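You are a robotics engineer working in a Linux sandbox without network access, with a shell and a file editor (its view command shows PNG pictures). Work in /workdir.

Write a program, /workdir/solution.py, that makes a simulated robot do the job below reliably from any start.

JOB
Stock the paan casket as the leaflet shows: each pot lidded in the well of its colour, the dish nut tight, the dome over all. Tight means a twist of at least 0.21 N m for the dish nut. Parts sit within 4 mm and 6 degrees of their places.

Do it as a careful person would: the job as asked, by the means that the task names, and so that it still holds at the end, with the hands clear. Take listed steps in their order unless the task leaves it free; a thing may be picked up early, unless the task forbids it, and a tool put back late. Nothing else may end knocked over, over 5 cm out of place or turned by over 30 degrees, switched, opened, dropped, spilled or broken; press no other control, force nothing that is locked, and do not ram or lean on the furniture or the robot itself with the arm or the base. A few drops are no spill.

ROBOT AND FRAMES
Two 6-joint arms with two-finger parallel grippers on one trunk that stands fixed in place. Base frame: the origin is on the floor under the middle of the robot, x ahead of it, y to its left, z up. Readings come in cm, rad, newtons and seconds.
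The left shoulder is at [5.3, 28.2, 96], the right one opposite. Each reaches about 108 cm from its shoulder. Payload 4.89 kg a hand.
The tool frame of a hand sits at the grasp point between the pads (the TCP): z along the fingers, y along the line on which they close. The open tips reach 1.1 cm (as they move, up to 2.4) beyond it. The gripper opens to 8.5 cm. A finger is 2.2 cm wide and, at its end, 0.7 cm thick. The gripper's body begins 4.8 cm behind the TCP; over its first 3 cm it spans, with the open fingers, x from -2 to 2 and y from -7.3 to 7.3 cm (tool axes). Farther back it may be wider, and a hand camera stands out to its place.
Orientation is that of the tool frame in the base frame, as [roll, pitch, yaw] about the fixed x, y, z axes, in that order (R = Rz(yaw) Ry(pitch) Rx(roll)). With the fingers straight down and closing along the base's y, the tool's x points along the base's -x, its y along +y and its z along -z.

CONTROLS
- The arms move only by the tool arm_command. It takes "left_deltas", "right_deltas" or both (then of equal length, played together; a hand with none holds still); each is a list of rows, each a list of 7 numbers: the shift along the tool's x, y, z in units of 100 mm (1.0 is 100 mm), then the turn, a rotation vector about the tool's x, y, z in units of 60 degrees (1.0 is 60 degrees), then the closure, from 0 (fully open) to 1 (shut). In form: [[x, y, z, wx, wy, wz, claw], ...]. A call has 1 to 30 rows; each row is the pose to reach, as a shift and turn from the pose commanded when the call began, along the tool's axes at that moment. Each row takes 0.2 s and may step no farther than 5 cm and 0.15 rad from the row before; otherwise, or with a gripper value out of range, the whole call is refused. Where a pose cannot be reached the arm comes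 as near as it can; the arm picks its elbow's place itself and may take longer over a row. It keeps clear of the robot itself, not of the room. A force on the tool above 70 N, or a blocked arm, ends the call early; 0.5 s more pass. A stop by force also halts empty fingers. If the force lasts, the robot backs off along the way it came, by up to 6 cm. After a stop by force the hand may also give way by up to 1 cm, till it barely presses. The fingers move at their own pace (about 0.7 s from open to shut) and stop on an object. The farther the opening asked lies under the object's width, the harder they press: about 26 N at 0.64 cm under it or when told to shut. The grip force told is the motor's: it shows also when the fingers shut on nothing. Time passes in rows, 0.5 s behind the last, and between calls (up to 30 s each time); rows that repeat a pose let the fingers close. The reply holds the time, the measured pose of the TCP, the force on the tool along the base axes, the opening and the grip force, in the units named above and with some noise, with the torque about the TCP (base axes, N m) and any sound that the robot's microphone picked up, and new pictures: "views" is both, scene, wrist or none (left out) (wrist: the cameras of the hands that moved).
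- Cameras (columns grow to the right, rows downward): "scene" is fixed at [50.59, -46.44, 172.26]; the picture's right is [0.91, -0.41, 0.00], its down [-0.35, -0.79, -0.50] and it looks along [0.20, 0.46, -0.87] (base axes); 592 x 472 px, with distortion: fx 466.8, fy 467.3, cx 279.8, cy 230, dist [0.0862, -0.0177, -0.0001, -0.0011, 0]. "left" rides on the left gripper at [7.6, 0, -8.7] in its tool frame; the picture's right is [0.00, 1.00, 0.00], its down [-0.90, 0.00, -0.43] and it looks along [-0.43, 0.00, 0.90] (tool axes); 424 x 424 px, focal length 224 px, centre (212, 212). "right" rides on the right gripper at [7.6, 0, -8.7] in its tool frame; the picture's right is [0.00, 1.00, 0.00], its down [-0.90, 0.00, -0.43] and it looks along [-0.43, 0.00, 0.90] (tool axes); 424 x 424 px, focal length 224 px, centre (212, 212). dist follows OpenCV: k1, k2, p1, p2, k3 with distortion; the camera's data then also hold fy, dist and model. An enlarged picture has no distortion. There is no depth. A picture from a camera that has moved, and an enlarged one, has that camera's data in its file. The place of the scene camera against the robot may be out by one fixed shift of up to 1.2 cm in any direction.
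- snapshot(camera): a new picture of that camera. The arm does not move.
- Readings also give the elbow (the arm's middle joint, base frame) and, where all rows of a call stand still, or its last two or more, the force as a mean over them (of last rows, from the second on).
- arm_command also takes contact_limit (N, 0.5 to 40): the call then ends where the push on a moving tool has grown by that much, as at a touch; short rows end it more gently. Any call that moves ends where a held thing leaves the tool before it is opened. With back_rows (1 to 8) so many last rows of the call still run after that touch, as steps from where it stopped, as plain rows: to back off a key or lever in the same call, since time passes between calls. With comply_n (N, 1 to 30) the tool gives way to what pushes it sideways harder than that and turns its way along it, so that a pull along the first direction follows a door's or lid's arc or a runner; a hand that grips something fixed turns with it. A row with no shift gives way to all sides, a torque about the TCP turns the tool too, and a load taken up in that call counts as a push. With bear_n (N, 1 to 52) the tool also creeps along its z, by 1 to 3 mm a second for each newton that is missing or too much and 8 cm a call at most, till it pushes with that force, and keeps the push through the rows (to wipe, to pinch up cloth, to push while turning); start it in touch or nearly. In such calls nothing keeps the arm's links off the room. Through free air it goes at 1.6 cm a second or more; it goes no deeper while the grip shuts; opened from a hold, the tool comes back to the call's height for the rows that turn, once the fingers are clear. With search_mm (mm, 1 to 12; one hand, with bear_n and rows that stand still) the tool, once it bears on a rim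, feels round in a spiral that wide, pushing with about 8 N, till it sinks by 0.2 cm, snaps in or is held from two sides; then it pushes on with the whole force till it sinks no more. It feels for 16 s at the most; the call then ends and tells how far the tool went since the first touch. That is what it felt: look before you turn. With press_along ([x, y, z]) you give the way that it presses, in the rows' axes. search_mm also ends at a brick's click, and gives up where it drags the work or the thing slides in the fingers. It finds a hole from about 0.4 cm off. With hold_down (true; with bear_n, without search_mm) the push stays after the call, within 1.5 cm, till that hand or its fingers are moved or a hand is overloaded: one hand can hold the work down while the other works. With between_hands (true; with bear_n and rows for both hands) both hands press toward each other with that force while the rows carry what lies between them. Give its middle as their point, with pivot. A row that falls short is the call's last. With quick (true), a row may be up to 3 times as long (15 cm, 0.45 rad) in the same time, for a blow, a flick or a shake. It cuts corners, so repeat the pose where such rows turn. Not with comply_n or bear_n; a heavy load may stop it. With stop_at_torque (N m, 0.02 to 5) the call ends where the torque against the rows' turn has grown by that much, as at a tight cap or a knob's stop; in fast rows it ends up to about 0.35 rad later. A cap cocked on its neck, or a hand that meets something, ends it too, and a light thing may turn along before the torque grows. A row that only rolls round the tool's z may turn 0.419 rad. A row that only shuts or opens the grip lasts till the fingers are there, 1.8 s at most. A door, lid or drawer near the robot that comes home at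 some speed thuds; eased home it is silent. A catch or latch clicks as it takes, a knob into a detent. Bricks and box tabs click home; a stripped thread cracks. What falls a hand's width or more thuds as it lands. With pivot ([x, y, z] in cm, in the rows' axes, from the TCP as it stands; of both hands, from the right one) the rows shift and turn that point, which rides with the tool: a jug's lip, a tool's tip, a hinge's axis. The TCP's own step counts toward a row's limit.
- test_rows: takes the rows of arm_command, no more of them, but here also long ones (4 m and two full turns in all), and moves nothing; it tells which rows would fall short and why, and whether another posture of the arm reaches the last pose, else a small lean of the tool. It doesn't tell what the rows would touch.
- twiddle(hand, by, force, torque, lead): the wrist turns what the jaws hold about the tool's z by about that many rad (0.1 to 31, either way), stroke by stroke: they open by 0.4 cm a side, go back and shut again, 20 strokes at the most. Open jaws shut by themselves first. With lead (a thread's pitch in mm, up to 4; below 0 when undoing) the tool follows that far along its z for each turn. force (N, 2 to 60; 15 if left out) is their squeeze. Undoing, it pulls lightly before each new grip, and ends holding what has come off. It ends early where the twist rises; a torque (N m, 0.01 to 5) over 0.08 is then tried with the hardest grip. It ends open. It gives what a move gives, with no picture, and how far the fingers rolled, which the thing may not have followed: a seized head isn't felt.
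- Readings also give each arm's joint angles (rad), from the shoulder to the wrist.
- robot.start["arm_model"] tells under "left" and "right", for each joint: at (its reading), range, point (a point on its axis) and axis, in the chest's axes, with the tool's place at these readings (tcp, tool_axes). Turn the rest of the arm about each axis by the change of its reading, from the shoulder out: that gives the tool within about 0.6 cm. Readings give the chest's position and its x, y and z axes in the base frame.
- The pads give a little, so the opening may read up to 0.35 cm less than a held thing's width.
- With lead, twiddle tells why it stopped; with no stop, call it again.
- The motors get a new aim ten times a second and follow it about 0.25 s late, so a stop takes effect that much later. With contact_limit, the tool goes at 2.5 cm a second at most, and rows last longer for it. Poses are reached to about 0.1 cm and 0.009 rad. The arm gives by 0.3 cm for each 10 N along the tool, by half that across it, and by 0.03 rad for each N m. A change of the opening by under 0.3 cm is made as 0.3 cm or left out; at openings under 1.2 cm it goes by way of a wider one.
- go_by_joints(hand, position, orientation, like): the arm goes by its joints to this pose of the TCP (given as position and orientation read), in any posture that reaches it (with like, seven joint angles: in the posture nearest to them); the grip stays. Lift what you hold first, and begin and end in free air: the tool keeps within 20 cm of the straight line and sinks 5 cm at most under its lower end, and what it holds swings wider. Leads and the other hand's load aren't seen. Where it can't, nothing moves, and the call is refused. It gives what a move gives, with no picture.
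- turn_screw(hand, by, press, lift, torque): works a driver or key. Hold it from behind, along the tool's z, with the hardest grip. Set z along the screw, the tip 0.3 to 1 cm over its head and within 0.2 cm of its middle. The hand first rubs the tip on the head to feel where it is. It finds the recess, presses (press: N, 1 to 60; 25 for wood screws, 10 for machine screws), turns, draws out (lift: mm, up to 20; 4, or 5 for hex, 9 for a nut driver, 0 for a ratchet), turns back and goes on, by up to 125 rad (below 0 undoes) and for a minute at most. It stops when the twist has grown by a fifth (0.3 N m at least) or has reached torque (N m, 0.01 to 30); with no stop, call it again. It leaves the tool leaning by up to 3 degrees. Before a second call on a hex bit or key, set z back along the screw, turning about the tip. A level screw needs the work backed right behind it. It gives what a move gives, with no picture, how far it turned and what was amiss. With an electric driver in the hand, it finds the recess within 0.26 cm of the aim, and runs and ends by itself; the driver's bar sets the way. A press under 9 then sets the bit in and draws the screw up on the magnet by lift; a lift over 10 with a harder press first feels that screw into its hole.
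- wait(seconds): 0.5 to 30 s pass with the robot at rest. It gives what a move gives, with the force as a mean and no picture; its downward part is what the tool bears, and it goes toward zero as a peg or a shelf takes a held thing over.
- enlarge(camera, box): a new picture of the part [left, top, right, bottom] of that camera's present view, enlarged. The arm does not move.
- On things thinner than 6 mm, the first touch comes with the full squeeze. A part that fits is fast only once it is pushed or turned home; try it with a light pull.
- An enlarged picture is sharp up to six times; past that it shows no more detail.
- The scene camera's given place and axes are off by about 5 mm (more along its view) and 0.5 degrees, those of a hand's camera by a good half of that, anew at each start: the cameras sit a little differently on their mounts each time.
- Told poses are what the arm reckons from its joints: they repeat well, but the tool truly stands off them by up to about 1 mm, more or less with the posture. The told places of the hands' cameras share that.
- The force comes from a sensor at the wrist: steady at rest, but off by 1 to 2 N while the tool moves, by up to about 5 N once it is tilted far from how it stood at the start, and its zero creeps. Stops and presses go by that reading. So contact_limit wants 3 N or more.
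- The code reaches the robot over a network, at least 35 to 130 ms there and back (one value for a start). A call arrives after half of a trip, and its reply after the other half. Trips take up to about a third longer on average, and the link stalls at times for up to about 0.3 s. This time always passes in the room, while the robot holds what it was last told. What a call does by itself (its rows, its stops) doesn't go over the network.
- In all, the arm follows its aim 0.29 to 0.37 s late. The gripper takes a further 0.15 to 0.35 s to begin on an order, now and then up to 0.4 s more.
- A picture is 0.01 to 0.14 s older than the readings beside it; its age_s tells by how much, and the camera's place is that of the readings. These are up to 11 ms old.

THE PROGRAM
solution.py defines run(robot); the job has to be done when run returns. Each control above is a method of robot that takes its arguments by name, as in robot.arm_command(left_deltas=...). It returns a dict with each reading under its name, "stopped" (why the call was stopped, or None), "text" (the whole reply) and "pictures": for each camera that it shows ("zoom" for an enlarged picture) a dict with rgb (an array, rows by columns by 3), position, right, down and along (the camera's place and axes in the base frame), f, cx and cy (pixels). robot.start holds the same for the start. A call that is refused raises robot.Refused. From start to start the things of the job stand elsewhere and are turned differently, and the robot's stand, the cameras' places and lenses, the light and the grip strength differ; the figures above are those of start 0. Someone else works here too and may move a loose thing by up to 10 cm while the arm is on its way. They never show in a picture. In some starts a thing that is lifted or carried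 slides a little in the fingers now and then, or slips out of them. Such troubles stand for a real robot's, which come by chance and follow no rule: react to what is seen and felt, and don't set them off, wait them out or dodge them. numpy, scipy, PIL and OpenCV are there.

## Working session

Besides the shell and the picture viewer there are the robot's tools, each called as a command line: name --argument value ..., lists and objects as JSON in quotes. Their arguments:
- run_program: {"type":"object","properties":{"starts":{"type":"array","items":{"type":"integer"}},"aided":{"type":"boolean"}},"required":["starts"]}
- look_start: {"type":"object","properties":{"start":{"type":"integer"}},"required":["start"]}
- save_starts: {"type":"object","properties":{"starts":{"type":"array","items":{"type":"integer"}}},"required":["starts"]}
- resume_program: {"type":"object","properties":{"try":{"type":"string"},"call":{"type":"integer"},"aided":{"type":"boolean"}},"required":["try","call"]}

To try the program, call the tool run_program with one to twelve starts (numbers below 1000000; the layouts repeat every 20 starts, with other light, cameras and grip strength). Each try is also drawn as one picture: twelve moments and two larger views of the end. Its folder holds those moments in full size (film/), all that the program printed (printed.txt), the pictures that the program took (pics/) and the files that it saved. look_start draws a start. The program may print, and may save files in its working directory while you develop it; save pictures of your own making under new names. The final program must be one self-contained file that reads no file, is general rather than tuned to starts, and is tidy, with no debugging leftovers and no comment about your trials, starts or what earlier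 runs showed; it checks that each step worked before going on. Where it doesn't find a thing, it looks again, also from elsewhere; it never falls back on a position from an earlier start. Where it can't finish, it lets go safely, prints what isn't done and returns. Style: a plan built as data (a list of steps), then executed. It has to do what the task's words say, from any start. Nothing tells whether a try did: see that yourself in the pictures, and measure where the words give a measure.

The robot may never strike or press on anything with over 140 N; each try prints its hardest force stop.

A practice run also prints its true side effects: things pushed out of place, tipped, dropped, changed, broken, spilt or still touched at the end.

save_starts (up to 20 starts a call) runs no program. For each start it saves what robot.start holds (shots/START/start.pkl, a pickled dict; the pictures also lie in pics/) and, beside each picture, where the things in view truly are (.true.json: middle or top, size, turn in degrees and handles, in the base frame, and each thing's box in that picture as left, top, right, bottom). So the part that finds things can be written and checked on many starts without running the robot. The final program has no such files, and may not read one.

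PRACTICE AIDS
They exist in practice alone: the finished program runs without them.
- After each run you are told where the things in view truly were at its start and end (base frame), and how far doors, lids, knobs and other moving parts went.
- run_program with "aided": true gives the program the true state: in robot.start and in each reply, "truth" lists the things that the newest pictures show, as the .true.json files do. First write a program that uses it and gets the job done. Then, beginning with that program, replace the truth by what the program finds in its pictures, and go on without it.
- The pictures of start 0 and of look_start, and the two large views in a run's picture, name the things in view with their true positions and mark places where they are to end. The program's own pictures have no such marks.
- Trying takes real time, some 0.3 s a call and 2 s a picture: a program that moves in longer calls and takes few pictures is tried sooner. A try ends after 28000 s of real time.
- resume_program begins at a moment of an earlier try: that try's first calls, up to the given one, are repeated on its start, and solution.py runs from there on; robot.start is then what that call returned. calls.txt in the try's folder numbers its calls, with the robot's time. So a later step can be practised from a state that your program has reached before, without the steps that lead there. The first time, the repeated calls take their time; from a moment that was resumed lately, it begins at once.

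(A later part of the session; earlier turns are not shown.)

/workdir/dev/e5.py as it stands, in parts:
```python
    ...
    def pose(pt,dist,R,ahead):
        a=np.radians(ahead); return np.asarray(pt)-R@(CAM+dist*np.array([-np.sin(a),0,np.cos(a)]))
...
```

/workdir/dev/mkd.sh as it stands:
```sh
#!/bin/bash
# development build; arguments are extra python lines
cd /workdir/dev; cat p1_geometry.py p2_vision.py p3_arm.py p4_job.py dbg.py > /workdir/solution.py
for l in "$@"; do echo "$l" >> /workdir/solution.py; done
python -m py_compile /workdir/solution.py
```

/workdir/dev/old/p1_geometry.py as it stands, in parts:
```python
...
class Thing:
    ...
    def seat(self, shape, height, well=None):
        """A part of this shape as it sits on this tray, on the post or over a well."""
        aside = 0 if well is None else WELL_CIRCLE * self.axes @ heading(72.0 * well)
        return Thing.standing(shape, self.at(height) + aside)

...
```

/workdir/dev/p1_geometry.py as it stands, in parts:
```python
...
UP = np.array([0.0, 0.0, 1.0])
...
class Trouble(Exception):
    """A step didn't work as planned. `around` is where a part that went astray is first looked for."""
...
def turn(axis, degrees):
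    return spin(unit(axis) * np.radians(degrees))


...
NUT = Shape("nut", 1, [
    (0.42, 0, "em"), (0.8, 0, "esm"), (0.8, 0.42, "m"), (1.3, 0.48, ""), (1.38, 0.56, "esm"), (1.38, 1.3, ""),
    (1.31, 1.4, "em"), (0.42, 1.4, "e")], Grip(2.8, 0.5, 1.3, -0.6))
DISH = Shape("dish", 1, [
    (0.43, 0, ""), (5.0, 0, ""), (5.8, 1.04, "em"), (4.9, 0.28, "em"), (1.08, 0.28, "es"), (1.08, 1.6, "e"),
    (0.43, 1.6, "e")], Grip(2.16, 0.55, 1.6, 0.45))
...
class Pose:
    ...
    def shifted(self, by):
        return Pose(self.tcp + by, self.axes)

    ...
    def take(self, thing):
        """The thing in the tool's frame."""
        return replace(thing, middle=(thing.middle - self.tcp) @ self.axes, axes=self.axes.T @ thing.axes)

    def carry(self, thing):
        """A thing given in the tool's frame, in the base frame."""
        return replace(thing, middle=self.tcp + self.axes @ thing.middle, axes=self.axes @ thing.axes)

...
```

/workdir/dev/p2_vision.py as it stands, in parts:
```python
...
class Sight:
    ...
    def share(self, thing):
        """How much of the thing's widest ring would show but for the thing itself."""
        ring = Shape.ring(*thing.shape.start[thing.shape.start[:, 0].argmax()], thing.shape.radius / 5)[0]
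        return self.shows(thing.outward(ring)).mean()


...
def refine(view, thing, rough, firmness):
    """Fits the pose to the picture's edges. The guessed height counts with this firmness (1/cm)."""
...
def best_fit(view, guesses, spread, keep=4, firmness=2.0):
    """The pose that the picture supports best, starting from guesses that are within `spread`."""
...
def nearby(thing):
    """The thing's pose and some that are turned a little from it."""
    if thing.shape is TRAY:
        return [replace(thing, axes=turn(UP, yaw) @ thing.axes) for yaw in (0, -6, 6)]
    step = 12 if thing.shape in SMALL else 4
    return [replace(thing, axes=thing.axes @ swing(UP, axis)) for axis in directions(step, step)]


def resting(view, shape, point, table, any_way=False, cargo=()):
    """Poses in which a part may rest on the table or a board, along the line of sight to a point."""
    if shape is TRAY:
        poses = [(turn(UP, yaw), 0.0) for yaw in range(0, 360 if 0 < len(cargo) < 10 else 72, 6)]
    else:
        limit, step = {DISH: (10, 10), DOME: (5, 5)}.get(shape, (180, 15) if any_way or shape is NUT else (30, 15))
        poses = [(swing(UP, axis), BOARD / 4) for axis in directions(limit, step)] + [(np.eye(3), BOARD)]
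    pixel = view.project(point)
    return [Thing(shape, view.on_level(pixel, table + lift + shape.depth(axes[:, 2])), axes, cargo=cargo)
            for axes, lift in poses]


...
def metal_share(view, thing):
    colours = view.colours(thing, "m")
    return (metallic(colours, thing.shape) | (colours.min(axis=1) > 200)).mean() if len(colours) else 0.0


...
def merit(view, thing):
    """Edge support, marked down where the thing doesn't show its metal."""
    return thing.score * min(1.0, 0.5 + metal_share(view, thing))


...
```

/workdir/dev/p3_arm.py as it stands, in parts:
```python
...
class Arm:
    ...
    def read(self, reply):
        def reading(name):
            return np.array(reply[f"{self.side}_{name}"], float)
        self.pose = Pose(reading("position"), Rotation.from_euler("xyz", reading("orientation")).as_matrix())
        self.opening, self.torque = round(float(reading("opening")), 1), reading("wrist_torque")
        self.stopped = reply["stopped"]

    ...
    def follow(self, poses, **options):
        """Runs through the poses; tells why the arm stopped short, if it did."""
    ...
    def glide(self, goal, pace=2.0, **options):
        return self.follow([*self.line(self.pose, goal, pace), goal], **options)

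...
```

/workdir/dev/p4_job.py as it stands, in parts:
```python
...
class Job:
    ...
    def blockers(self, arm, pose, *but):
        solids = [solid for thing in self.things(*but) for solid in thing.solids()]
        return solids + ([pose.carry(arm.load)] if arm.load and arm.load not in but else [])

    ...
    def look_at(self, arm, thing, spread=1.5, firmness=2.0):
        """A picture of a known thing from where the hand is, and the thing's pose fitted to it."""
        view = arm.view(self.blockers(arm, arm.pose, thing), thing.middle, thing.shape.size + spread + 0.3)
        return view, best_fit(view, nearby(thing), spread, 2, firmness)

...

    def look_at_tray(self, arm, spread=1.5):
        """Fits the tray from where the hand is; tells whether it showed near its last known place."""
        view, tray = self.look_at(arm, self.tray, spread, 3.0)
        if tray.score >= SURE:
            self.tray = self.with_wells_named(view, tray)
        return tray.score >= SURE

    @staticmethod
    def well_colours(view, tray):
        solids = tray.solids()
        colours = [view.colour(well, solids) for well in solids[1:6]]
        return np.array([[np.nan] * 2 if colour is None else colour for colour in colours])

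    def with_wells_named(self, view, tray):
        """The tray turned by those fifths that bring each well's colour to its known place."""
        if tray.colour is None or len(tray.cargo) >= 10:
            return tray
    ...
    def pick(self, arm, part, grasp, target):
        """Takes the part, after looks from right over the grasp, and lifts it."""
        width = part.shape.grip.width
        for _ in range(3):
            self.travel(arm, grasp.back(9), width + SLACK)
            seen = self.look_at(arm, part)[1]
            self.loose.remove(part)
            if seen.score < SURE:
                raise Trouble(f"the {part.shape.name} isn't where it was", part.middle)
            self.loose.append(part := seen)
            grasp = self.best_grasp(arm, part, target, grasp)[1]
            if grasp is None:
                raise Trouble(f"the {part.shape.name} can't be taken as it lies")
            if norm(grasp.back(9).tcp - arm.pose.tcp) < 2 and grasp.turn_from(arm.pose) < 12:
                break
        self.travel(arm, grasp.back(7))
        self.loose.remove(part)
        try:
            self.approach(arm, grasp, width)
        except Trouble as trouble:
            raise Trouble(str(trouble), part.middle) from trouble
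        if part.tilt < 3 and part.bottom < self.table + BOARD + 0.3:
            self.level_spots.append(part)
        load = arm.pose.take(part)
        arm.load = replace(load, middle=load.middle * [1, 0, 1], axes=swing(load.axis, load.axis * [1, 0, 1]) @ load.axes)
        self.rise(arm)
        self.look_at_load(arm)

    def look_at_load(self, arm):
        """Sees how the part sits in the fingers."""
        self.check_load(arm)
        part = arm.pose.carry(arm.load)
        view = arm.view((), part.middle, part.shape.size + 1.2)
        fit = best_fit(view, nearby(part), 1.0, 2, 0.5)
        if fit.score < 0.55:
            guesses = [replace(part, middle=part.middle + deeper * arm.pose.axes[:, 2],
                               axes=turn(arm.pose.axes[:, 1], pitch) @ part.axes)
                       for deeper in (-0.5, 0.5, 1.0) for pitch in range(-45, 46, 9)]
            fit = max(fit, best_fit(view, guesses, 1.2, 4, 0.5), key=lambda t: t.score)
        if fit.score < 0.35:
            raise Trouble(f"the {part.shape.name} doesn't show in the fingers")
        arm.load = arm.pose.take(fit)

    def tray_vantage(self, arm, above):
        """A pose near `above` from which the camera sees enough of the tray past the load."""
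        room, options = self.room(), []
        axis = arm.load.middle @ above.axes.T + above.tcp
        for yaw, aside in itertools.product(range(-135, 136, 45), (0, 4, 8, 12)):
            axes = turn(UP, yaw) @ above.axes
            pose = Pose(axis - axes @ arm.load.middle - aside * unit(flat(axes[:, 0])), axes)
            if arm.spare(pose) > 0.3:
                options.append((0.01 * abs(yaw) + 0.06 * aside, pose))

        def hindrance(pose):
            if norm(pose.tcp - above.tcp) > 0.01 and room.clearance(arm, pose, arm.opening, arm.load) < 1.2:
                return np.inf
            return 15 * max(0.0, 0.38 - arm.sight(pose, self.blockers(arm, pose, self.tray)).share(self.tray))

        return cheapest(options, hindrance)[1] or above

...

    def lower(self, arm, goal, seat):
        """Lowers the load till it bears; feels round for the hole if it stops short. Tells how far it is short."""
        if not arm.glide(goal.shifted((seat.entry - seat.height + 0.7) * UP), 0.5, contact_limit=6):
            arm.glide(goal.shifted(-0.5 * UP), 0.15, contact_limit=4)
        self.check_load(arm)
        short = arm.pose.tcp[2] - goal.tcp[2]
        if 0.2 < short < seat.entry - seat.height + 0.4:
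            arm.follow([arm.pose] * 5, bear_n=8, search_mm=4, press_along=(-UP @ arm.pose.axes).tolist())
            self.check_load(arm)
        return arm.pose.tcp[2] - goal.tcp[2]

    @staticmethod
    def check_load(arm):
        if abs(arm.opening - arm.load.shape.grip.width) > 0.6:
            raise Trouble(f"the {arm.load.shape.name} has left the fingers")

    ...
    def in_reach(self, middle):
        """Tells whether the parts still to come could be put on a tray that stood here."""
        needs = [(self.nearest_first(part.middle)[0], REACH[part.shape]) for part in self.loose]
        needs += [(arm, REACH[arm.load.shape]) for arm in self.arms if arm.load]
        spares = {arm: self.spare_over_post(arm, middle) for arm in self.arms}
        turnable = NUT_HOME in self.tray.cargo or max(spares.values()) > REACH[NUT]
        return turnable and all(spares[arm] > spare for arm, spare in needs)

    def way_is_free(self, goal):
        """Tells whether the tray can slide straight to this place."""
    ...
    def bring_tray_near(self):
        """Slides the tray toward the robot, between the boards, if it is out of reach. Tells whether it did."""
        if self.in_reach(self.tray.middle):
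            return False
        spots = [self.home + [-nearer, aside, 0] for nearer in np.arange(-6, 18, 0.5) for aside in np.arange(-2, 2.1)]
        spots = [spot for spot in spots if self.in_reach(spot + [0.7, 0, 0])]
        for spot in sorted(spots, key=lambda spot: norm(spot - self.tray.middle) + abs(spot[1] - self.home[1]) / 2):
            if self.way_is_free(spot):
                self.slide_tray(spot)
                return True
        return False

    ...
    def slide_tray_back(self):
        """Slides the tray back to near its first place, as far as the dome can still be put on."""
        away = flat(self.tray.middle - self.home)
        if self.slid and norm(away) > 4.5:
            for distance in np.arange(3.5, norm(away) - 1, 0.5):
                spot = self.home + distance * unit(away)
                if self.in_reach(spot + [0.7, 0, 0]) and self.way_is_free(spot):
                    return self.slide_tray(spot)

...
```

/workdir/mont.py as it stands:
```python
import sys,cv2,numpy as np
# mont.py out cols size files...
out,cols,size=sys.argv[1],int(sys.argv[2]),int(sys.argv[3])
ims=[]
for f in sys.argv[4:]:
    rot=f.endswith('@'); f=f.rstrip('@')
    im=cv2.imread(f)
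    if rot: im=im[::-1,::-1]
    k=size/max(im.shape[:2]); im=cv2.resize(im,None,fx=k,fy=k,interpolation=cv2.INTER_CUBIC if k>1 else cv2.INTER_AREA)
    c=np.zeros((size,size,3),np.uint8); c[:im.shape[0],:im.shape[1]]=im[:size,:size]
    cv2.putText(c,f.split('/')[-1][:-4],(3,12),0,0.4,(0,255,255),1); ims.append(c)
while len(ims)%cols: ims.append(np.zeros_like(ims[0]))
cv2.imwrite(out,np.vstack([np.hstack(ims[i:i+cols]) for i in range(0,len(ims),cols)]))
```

```bash
cd /workdir && python mont.py /tmp/a.png 4 424 runs/009_start6/v016[0156]*.jpg runs/009_start6/v018[45]*.jpg runs/009_start6/v019[01]*.jpg; grep -n "look right <tray\|line_up\|lower" runs/009_start6/log.txt | sed -n 8,60p | cut -c1-170
```

```text
113: 279.2 #99     = line_up ([73.65 -9.42 80.32] yaw28 lean0)
116: 287.8 #101     = lower -0.07
118: 287.8 #103   look right <tray [77.24 -6.11 80.67] t0 s0.70> moved [ 0.01 -0.01 -0.04]  | err [ 0.04 -0.01  0.07] tilt 0 
122: 296.2 #108   look right <tray [77.21 -6.1  80.72] t0 s0.73> moved [-0.03  0.01  0.05]  | err [ 0.01 -0.    0.12] tilt 0 
136: 320.4 #119    look right <tray [77.26 -6.09 80.73] t0 s0.70> moved [0.05 0.01 0.01]  | err [0.06 0.01 0.13] tilt 0 
137: 323.3 #120     = line_up ([82.08 -5.48 80.23] yaw22 lean0)
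140: 331.9 #122     = lower -0.07
142: 331.9 #124   look right <tray [77.28 -6.09 80.68] t0 s0.68> moved [ 0.03  0.   -0.05]  | err [0.08 0.01 0.08] tilt 0 
146: 340.6 #129   look right <tray [77.27 -6.08 80.72] t0 s0.70> moved [-0.01  0.01  0.04]  | err [0.07 0.02 0.12] tilt 0 
159: 362.9 #140    look right <tray [77.24 -6.1  80.68] t0 s0.72> moved [-0.03 -0.03 -0.05]  | err [ 0.04 -0.    0.08] tilt 0 
160: 365.9 #141     = line_up ([72.99 -3.72 80.53] yaw-44 lean1)
163: 374.4 #143     = lower -0.01
165: 374.4 #145   look right <tray [77.26 -6.1  80.7 ] t0 s0.68> moved [0.02 0.   0.03]  | err [0.06 0.   0.1 ] tilt 0 
169: 382.8 #150   look right <tray [77.22 -6.11 80.69] t0 s0.67> moved [-0.03 -0.02 -0.02]  | err [ 0.02 -0.01  0.09] tilt 0 
181: 406.0 #161    look right <tray [77.26 -6.12 80.69] t0 s0.67> moved [ 0.04 -0.    0.  ]  | err [ 0.06 -0.02  0.09] tilt 0 
182: 409.0 #162     = line_up ([ 79.35 -10.57  80.22] yaw-65 lean0)
185: 417.6 #164     = lower -0.03
187: 417.6 #166   look right <tray [77.29 -6.12 80.64] t0 s0.54> moved [ 0.02  0.   -0.05]  | err [ 0.09 -0.02  0.04] tilt 0 
192: 430.8 #173   look right <tray [77.28 -6.12 80.74] t0 s0.59> moved [-0.  -0.   0.1]  | err [ 0.08 -0.02  0.14] tilt 0 
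203: 457.5 #185    look right <tray [77.25 -6.13 80.65] t0 s0.70> moved [-0.03 -0.01 -0.09]  | err [ 0.05 -0.03  0.05] tilt 0 
204: 460.5 #186     = line_up ([78.24 -1.3  80.17] yaw-101 lean0)
208: 485.8 #189     = lower -0.05
210: 485.8 #191   look right <tray [77.19 -6.16 80.65] t0 s0.68> moved [-0.06 -0.03 -0.01]  | err [ 0.09 -0.06  0.05] tilt 0 
214: 495.0 #196   look right <tray [77.19 -6.14 80.64] t0 s0.66> moved [ 0.    0.02 -0.01]  | err [ 0.09 -0.04  0.04] tilt 0 
```

View /tmp/a.png

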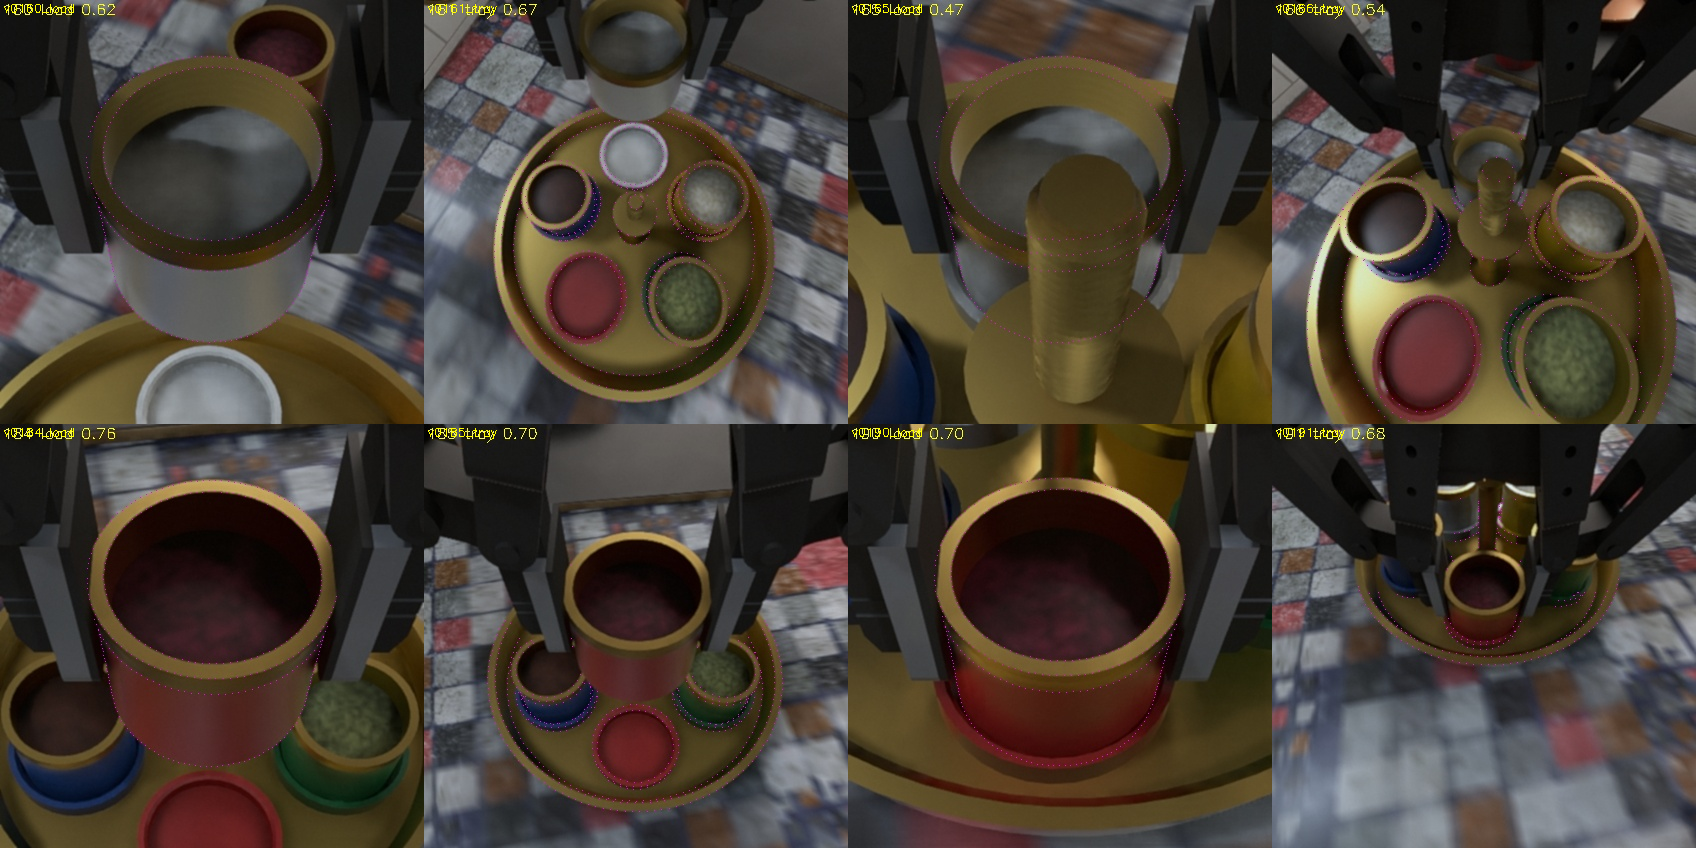

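```bash
cd /workdir/dev && python - <<'EOF'
import re
p=open('p2_vision.py').read()
p=p.replace('''def resting(view, shape''','''def track(view, thing, spread, firmness):
    """The pose of a known thing that may have moved by up to `spread`."""
    fits = best_fit(view, nearby(thing), spread, 2, firmness), refine(view, thing, thing.shape.size / 28, firmness)
    return max(fits, key=lambda t: t.score)


def resting(view, shape''')
p=p.replace('''    """Edge support, marked down where the thing doesn't show its metal."""
    return thing.score * min(1.0, 0.5 + metal_share(view, thing))''','''    """Edge support, marked down where the thing doesn't show its metal or is mostly hidden."""
    return thing.score * min(1.0, 0.5 + metal_share(view, thing)) * min(1.0, 2 * view.share(thing))''')
open('p2_vision.py','w').write(p)
p=open('p4_job.py').read()
p=p.replace("return view, best_fit(view, nearby(thing), spread, 2, firmness)","return view, track(view, thing, spread, firmness)")
old=p[p.index('    def look_at_load'):p.index('    def tray_vantage')]
new='''    def look_at_load(self, arm):
        """Sees how the part sits in the fingers; tells whether it showed."""
        self.check_load(arm)
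        part = arm.pose.carry(arm.load)
        view = arm.view(self.blockers(arm, arm.pose, arm.load), part.middle, part.shape.size + 1.2)
        fit = track(view, part, 1.0, 0.5)
        if fit.score < 0.5:
            guesses = [replace(part, middle=part.middle + deeper * arm.pose.axes[:, 2],
                               axes=turn(arm.pose.axes[:, 1], pitch) @ part.axes)
                       for deeper in (-0.5, 0.5, 1.0) for pitch in range(-45, 46, 9)]
            fit = max(fit, best_fit(view, guesses, 1.2, 4, 0.5), key=lambda t: t.score)
        if fit.score > 0.35:
            arm.load = arm.pose.take(fit)
        return fit.score > 0.35

'''
p=p.replace(old,new)
p=p.replace('''            self.look_at_load(arm)
            if self.look_at_tray(arm):
                fresh''','''            if not self.look_at_load(arm):
                raise Trouble(f"the {seat.shape.name} doesn't show in the fingers")
            if self.look_at_tray(arm):
                fresh''')
old=p[p.index('    def lower'):p.index('    @staticmethod\n    def check_load')]
new='''    def lower(self, arm, goal, seat):
        """Lowers the load till it bears. Where it stops short, feels round for the post or pushes on gently."""
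        guide, beyond = seat.entry - seat.height, goal.shifted(-0.5 * UP)
        if not arm.glide(goal.shifted((guide + 0.7) * UP), 0.5, contact_limit=6):
            arm.glide(beyond, 0.15, contact_limit=4)
        self.check_load(arm)
        short = arm.pose.tcp[2] - goal.tcp[2]
        if seat.shape in (DISH, NUT) and abs(short - guide) < 0.35:
            arm.follow([arm.pose] * 5, bear_n=8, search_mm=3, press_along=(-UP @ arm.pose.axes).tolist())
        elif 0.17 < short < guide + 0.2:
            arm.glide(beyond, 0.15, contact_limit=10)
        return arm.pose.tcp[2] - goal.tcp[2]

'''
p=p.replace(old,new)
p=p.replace("spots = [spot for spot in spots if self.in_reach(spot + [0.7, 0, 0])]","spots = [spot for spot in spots if self.in_reach(spot + [1.2, 0, 0])]")
p=p.replace("if self.in_reach(spot + [0.7, 0, 0]) and self.way_is_free(spot):","if self.in_reach(spot + [1.2, 0, 0]) and self.way_is_free(spot):")
open('p4_job.py','w').write(p)
EOF
./mkd.sh && python t9.py 0 2>&1 | tail -5
```

```text
 [ 40.48  40.18 131.89]
 [ 32.81  40.58 133.49]
 [ 25.15  40.99 135.1 ]] [[9.77, 41.1, 42.33], [48.09, 39.1, 34.28], [47.42, 26.41, 34.28], [57.42, 25.88, 24.29]]
(np.float64(39.999999999999986), array([ 0.  , -0.35,  0.  ]))
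0 slide[-7.5 -2. ] pt0:0.6/b0 pt0:0.8/b0 pt0:1.2/b10 pt0:1.3/b10 pt0:1.6/b0 ld0:1.0/b0 ld22:1.8/b0 ld0:1.1/b0 ld25:2.0/b0 ld0:1.0/b0 dh9:1.5/b10 nt0:0.8/b0 slide[4.12 1.1 ] de0:0.5/b0 2s
```

run_program --starts '[0,6,12,1,14,19]' --aided true

```text
start 0: the program ran to its end; ended at 1285 s after 498 calls; force stops 0; side effects: none; picture: runs/010_start0/film.png
truly, at the start (base frame, cm): paan casket tray middle [86.5, 9.3, 80.6], turned 96.0 degrees; white pot middle [69.9, -15.7, 78.5], turned -97.0 degrees; pot lid middle [67.6, 38.9, 78.0], turned -81.0 degrees; blue pot middle [68.7, -34.4, 78.5], turned -3.0 degrees; pot lid middle [77.8, 24.2, 77.7], turned -139.0 degrees; red pot middle [75.7, -22.7, 78.5], turned -155.0 degrees; pot lid middle [75.3, 33.9, 78.0], turned 73.0 degrees; green pot middle [82.7, -7.0, 78.5], turned -91.0 degrees; pot lid middle [86.3, 24.8, 77.8], turned -178.0 degrees; yellow pot middle [70.0, -27.1, 78.5], turned -82.0 degrees; pot lid middle [85.4, 40.0, 78.0], turned 91.0 degrees; leaf dish middle [88.1, -20.5, 77.5], turned 167.0 degrees; casket dome middle [76.5, 55.1, 83.8], turned -109.0 degrees; dish nut middle [81.9, -36.0, 77.5], turned 143.0 degrees; dome board middle [78.4, 40.3, 76.4], turned -87.0 degrees; pot board middle [76.9, -22.4, 76.4], turned -82.0 degrees
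truly, at the end (base frame, cm): paan casket tray middle [82.5, 9.1, 80.6], turned 65.0 degrees; white pot middle [78.1, 11.2, 78.2], turned -118.0 degrees; pot lid middle [87.3, 10.0, 80.5], turned -124.0 degrees; pot lid middle [83.1, 14.0, 80.5], turned 16.0 degrees; yellow pot middle [83.1, 14.0, 78.2], turned -16.0 degrees; pot lid middle [78.1, 11.2, 80.5], turned 28.0 degrees; leaf dish middle [82.5, 9.1, 83.2], turned 150.0 degrees; casket dome middle [82.5, 9.1, 83.5], turned -145.0 degrees; dish nut middle [82.5, 9.1, 84.7], turned 136.0 degrees
screw the nut on tight: the fingers didn't close on a part 2.8 cm wide
done at 1285.2 s, calls 498

start 6: the program ran to its end; ended at 1162 s after 429 calls; force stops 0; side effects: none; picture: runs/010_start6/film.png
truly, at the start (base frame, cm): paan casket tray middle [77.2, -6.1, 80.6], turned -155.0 degrees; white pot middle [71.9, -25.7, 78.5], turned 172.0 degrees; pot lid middle [60.3, 22.7, 77.7], turned 38.0 degrees; blue pot middle [64.1, -42.2, 78.5], turned -83.0 degrees; pot lid middle [69.3, 12.7, 78.0], turned -171.0 degrees; red pot middle [82.5, -24.0, 78.5], turned -47.0 degrees; pot lid middle [78.9, 21.7, 78.0], turned -135.0 degrees; green pot middle [64.1, -22.6, 78.5], turned -52.0 degrees; pot lid middle [77.1, 13.1, 78.0], turned 81.0 degrees; yellow pot middle [73.7, -46.9, 78.5], turned -86.0 degrees; pot lid middle [84.5, 34.2, 77.8], turned 34.0 degrees; leaf dish middle [78.1, -36.4, 77.6], turned -94.0 degrees; casket dome middle [68.0, 40.5, 83.7], turned -180.0 degrees; dish nut middle [83.6, -50.1, 77.5], turned 131.0 degrees; dome board middle [72.5, 26.8, 76.4], turned -92.0 degrees; pot board middle [73.8, -36.1, 76.4], turned -94.0 degrees
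truly, at the end (base frame, cm): paan casket tray middle [77.1, -6.0, 80.6], turned -169.0 degrees; pot lid middle [72.7, -8.4, 80.5], turned 22.0 degrees; pot lid middle [82.0, -6.6, 80.5], turned 150.0 degrees; red pot middle [79.3, -1.5, 78.2], turned -160.0 degrees; pot lid middle [79.2, -1.5, 80.5], turned 159.0 degrees; pot lid middle [73.5, -2.5, 80.5], turned 50.0 degrees; pot lid middle [78.1, -10.9, 80.5], turned -47.0 degrees; casket dome middle [77.1, -6.0, 83.5], turned 149.0 degrees; pot board middle [73.8, -36.1, 76.4], turned -94.0 degrees
put a lid on each pot: the fingers didn't close on a part 1.34 cm wide
done at 1162.1 s, calls 429

start 12: the program ran to its end; ended at 1056 s after 397 calls; force stops 0; side effects: none; picture: runs/010_start12/film.png
truly, at the start (base frame, cm): paan casket tray middle [78.9, -1.2, 80.6], turned 175.0 degrees; white pot middle [73.5, -46.8, 78.5], turned -118.0 degrees; pot lid middle [55.2, 17.4, 77.8], turned 140.0 degrees; blue pot middle [57.4, -50.3, 78.5], turned 47.0 degrees; pot lid middle [64.7, 9.2, 77.8], turned 171.0 degrees; red pot middle [62.2, -22.7, 78.5], turned -23.0 degrees; pot lid middle [65.8, 16.1, 78.0], turned 170.0 degrees; green pot middle [76.3, -22.2, 78.5], turned -96.0 degrees; pot lid middle [55.3, 10.6, 77.8], turned -8.0 degrees; yellow pot middle [54.5, -35.7, 78.2], turned 106.0 degrees; pot lid middle [74.5, 19.5, 78.0], turned -90.0 degrees; leaf dish middle [70.8, -35.3, 77.6], turned -88.0 degrees; casket dome middle [60.3, 33.6, 83.8], turned -177.0 degrees; dish nut middle [70.3, -19.6, 77.1], turned 56.0 degrees; dome board middle [67.0, 25.0, 76.4], turned -90.0 degrees; pot board middle [66.5, -35.4, 76.4], turned -88.0 degrees
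truly, at the end (base frame, cm): paan casket tray middle [78.9, -1.2, 80.6], turned 175.0 degrees; white pot middle [62.5, -22.7, 78.5], turned -97.0 degrees; pot lid middle [55.2, 17.4, 77.8], turned 140.0 degrees; blue pot middle [78.3, -6.5, 78.8], turned -35.0 degrees; pot lid middle [64.7, 9.2, 77.8], turned 171.0 degrees; red pot middle [82.1, 2.5, 78.2], turned 1.0 degrees; pot lid middle [65.8, 16.1, 78.0], turned 170.0 degrees; green pot middle [76.3, -22.2, 78.5], turned -96.0 degrees; pot lid middle [55.3, 10.6, 77.8], turned -8.0 degrees; yellow pot middle [54.4, -35.7, 78.2], turned 106.0 degrees; pot lid middle [74.5, 19.5, 78.0], turned -90.0 degrees; leaf dish middle [70.8, -35.3, 77.6], turned -88.0 degrees; casket dome middle [60.3, 33.6, 83.8], turned -177.0 degrees; dish nut middle [70.4, -19.6, 77.1], turned 58.0 degrees; pot board middle [66.5, -35.4, 76.4], turned -88.0 degrees; dome board middle [67.0, 25.0, 76.4], turned -90.0 degrees
put each pot into the well of its colour: the right arm fell short of its goal (stopped in row 24 (right hand): the held thing left the tool; the commanded pose is now the measured one)
put each pot into the well of its colour: the pot doesn't go into its place
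put each pot into the well of its colour: the pot doesn't go into its place
put each pot into the well of its colour: the fingers didn't close on a part 4.05 cm wide
put each pot into the well of its colour: the pot doesn't go into its place
put each pot into the well of its colour: the pot doesn't go into its place
put each pot into the well of its colour: the lift was stopped (stopped in row 11 (right hand): the held thing left the tool; the commanded pose is now the measured one)
put each pot into the well of its colour: the pot doesn't go into its place
not done put each pot into the well of its colour

start 1: the program ran to its end; ended at 1226 s after 451 calls; force stops 0; side effects: none; picture: runs/010_start1/film.png
truly, at the start (base frame, cm): paan casket tray middle [86.9, 5.9, 80.6], turned -15.0 degrees; white pot middle [88.4, -36.8, 78.5], turned -104.0 degrees; pot lid middle [65.2, 40.9, 77.8], turned -108.0 degrees; blue pot middle [66.8, -38.9, 78.2], turned -119.0 degrees; pot lid middle [71.4, 20.8, 77.8], turned -145.0 degrees; red pot middle [73.6, -10.7, 78.2], turned -60.0 degrees; pot lid middle [77.6, 30.3, 78.0], turned -87.0 degrees; green pot middle [84.2, -16.8, 78.5], turned -2.0 degrees; pot lid middle [88.4, 25.6, 78.0], turned -87.0 degrees; yellow pot middle [67.9, -20.9, 78.3], turned 166.0 degrees; pot lid middle [85.0, 31.7, 78.0], turned -87.0 degrees; leaf dish middle [83.8, -27.1, 77.6], turned -92.0 degrees; casket dome middle [82.8, 51.6, 83.6], turned 5.0 degrees; dish nut middle [86.0, -10.2, 77.3], turned -2.0 degrees; dome board middle [77.2, 36.8, 76.4], turned -87.0 degrees; pot board middle [79.5, -27.0, 76.4], turned -92.0 degrees
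truly, at the end (base frame, cm): paan casket tray middle [83.5, 6.0, 80.6], turned -29.0 degrees; white pot middle [85.8, 10.3, 78.2], turned -51.0 degrees; pot lid middle [79.0, 3.9, 80.5], turned -134.0 degrees; blue pot middle [80.1, 9.7, 78.2], turned -149.0 degrees; pot lid middle [84.1, 1.2, 80.5], turned -91.0 degrees; red pot middle [79.1, 3.9, 78.2], turned -123.0 degrees; pot lid middle [88.4, 5.2, 80.5], turned -114.0 degrees; green pot middle [84.1, 1.3, 78.2], turned -78.0 degrees; pot lid middle [80.2, 9.7, 80.5], turned -116.0 degrees; yellow pot middle [88.4, 5.2, 78.2], turned 159.0 degrees; pot lid middle [85.8, 10.4, 80.5], turned -72.0 degrees; leaf dish middle [83.5, 6.1, 83.2], turned -84.0 degrees; casket dome middle [83.5, 6.1, 83.5], turned -31.0 degrees; dish nut middle [83.5, 6.0, 84.7], turned -15.0 degrees
done at 1225.5 s, calls 451

start 14: the program ran to its end; ended at 1458 s after 535 calls; force stops 0; side effects: none; picture: runs/010_start14/film.png
truly, at the start (base frame, cm): paan casket tray middle [73.6, -5.7, 80.6], turned -160.0 degrees; white pot middle [65.8, -29.3, 78.5], turned -117.0 degrees; pot lid middle [65.7, 19.5, 78.0], turned 87.0 degrees; blue pot middle [71.6, -44.7, 78.5], turned -112.0 degrees; pot lid middle [68.1, 12.5, 78.0], turned 82.0 degrees; red pot middle [62.3, -23.0, 78.3], turned -73.0 degrees; pot lid middle [72.0, 23.0, 78.0], turned -137.0 degrees; green pot middle [78.5, -23.3, 78.5], turned 64.0 degrees; pot lid middle [79.4, 13.9, 78.0], turned -163.0 degrees; yellow pot middle [62.3, -36.8, 78.2], turned 139.0 degrees; pot lid middle [80.2, 23.2, 78.0], turned -82.0 degrees; leaf dish middle [83.1, -36.0, 77.6], turned 162.0 degrees; casket dome middle [65.3, 38.7,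 83.8], turned -114.0 degrees; dish nut middle [77.6, -49.6, 77.1], turned -12.0 degrees; pot board middle [74.4, -34.0, 76.4], turned -89.0 degrees; dome board middle [72.0, 27.7, 76.4], turned -82.0 degrees
truly, at the end (base frame, cm): paan casket tray middle [73.5, -5.4, 80.6], turned -173.0 degrees; pot lid middle [78.3, -6.2, 80.5], turned 55.0 degrees; pot lid middle [70.1, -1.8, 80.5], turned 51.0 degrees; red pot middle [75.9, -1.0, 78.2], turned -12.0 degrees; pot lid middle [75.8, -1.0, 80.5], turned 155.0 degrees; green pot middle [70.0, -1.8, 78.2], turned 28.0 degrees; pot lid middle [74.0, -10.2, 80.5], turned 171.0 degrees; pot lid middle [69.0, -7.5, 80.5], turned -103.0 degrees; leaf dish middle [73.5, -5.4, 83.2], turned -173.0 degrees; casket dome middle [73.4, -5.4, 83.5], turned -149.0 degrees; pot board middle [74.4, -34.0, 76.4], turned -89.0 degrees
put each pot into the well of its colour: the pot doesn't go into its place
put a lid on each pot: the fingers didn't close on a part 1.34 cm wide
done at 1457.8 s, calls 535

start 19: the program ran to its end; ended at 1460 s after 555 calls; force stops 0; side effects: none; picture: runs/010_start19/film.png
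truly, at the start (base frame, cm): paan casket tray middle [66.0, -4.9, 80.6], turned -75.0 degrees; white pot middle [69.2, -19.1, 78.3], turned -99.0 degrees; pot lid middle [53.6, 31.8, 78.0], turned -31.0 degrees; blue pot middle [59.7, -48.4, 78.5], turned 94.0 degrees; pot lid middle [73.0, 14.0, 77.8], turned -6.0 degrees; red pot middle [55.9, -20.1, 78.5], turned 0.0 degrees; pot lid middle [51.0, 17.4, 77.8], turned 117.0 degrees; green pot middle [54.7, -38.8, 78.5], turned -82.0 degrees; pot lid middle [62.6, 20.2, 78.0], turned 28.0 degrees; yellow pot middle [55.9, -31.7, 78.5], turned -24.0 degrees; pot lid middle [70.3, 22.1, 78.0], turned 67.0 degrees; leaf dish middle [74.0, -40.5, 77.5], turned -77.0 degrees; casket dome middle [68.1, 39.3, 83.8], turned -83.0 degrees; dish nut middle [65.7, -50.9, 76.8], turned -106.0 degrees; pot board middle [62.0, -35.0, 76.4], turned -90.0 degrees; dome board middle [62.5, 29.6, 76.4], turned -89.0 degrees
truly, at the end (base frame, cm): paan casket tray middle [66.0, -4.9, 80.6], turned 167.0 degrees; pot lid middle [64.2, -0.5, 80.5], turned -31.0 degrees; pot lid middle [61.2, -5.4, 80.5], turned 5.0 degrees; green pot middle [64.1, -0.5, 78.2], turned -152.0 degrees; yellow pot middle [61.2, -5.4, 78.2], turned 179.0 degrees; leaf dish middle [66.0, -5.0, 83.2], turned -165.0 degrees; casket dome middle [66.0, -5.0, 83.5], turned -122.0 degrees; dish nut middle [66.0, -4.9, 84.7], turned -140.0 degrees; pot board middle [62.0, -35.0, 76.4], turned -90.0 degrees; dome board middle [62.5, 29.6, 76.4], turned -89.0 degrees
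put the leaf dish onto the post: the fingers didn't close on a part 2.16 cm wide
screw the nut on tight: the nut doesn't come tight
done at 1460.3 s, calls 555
```

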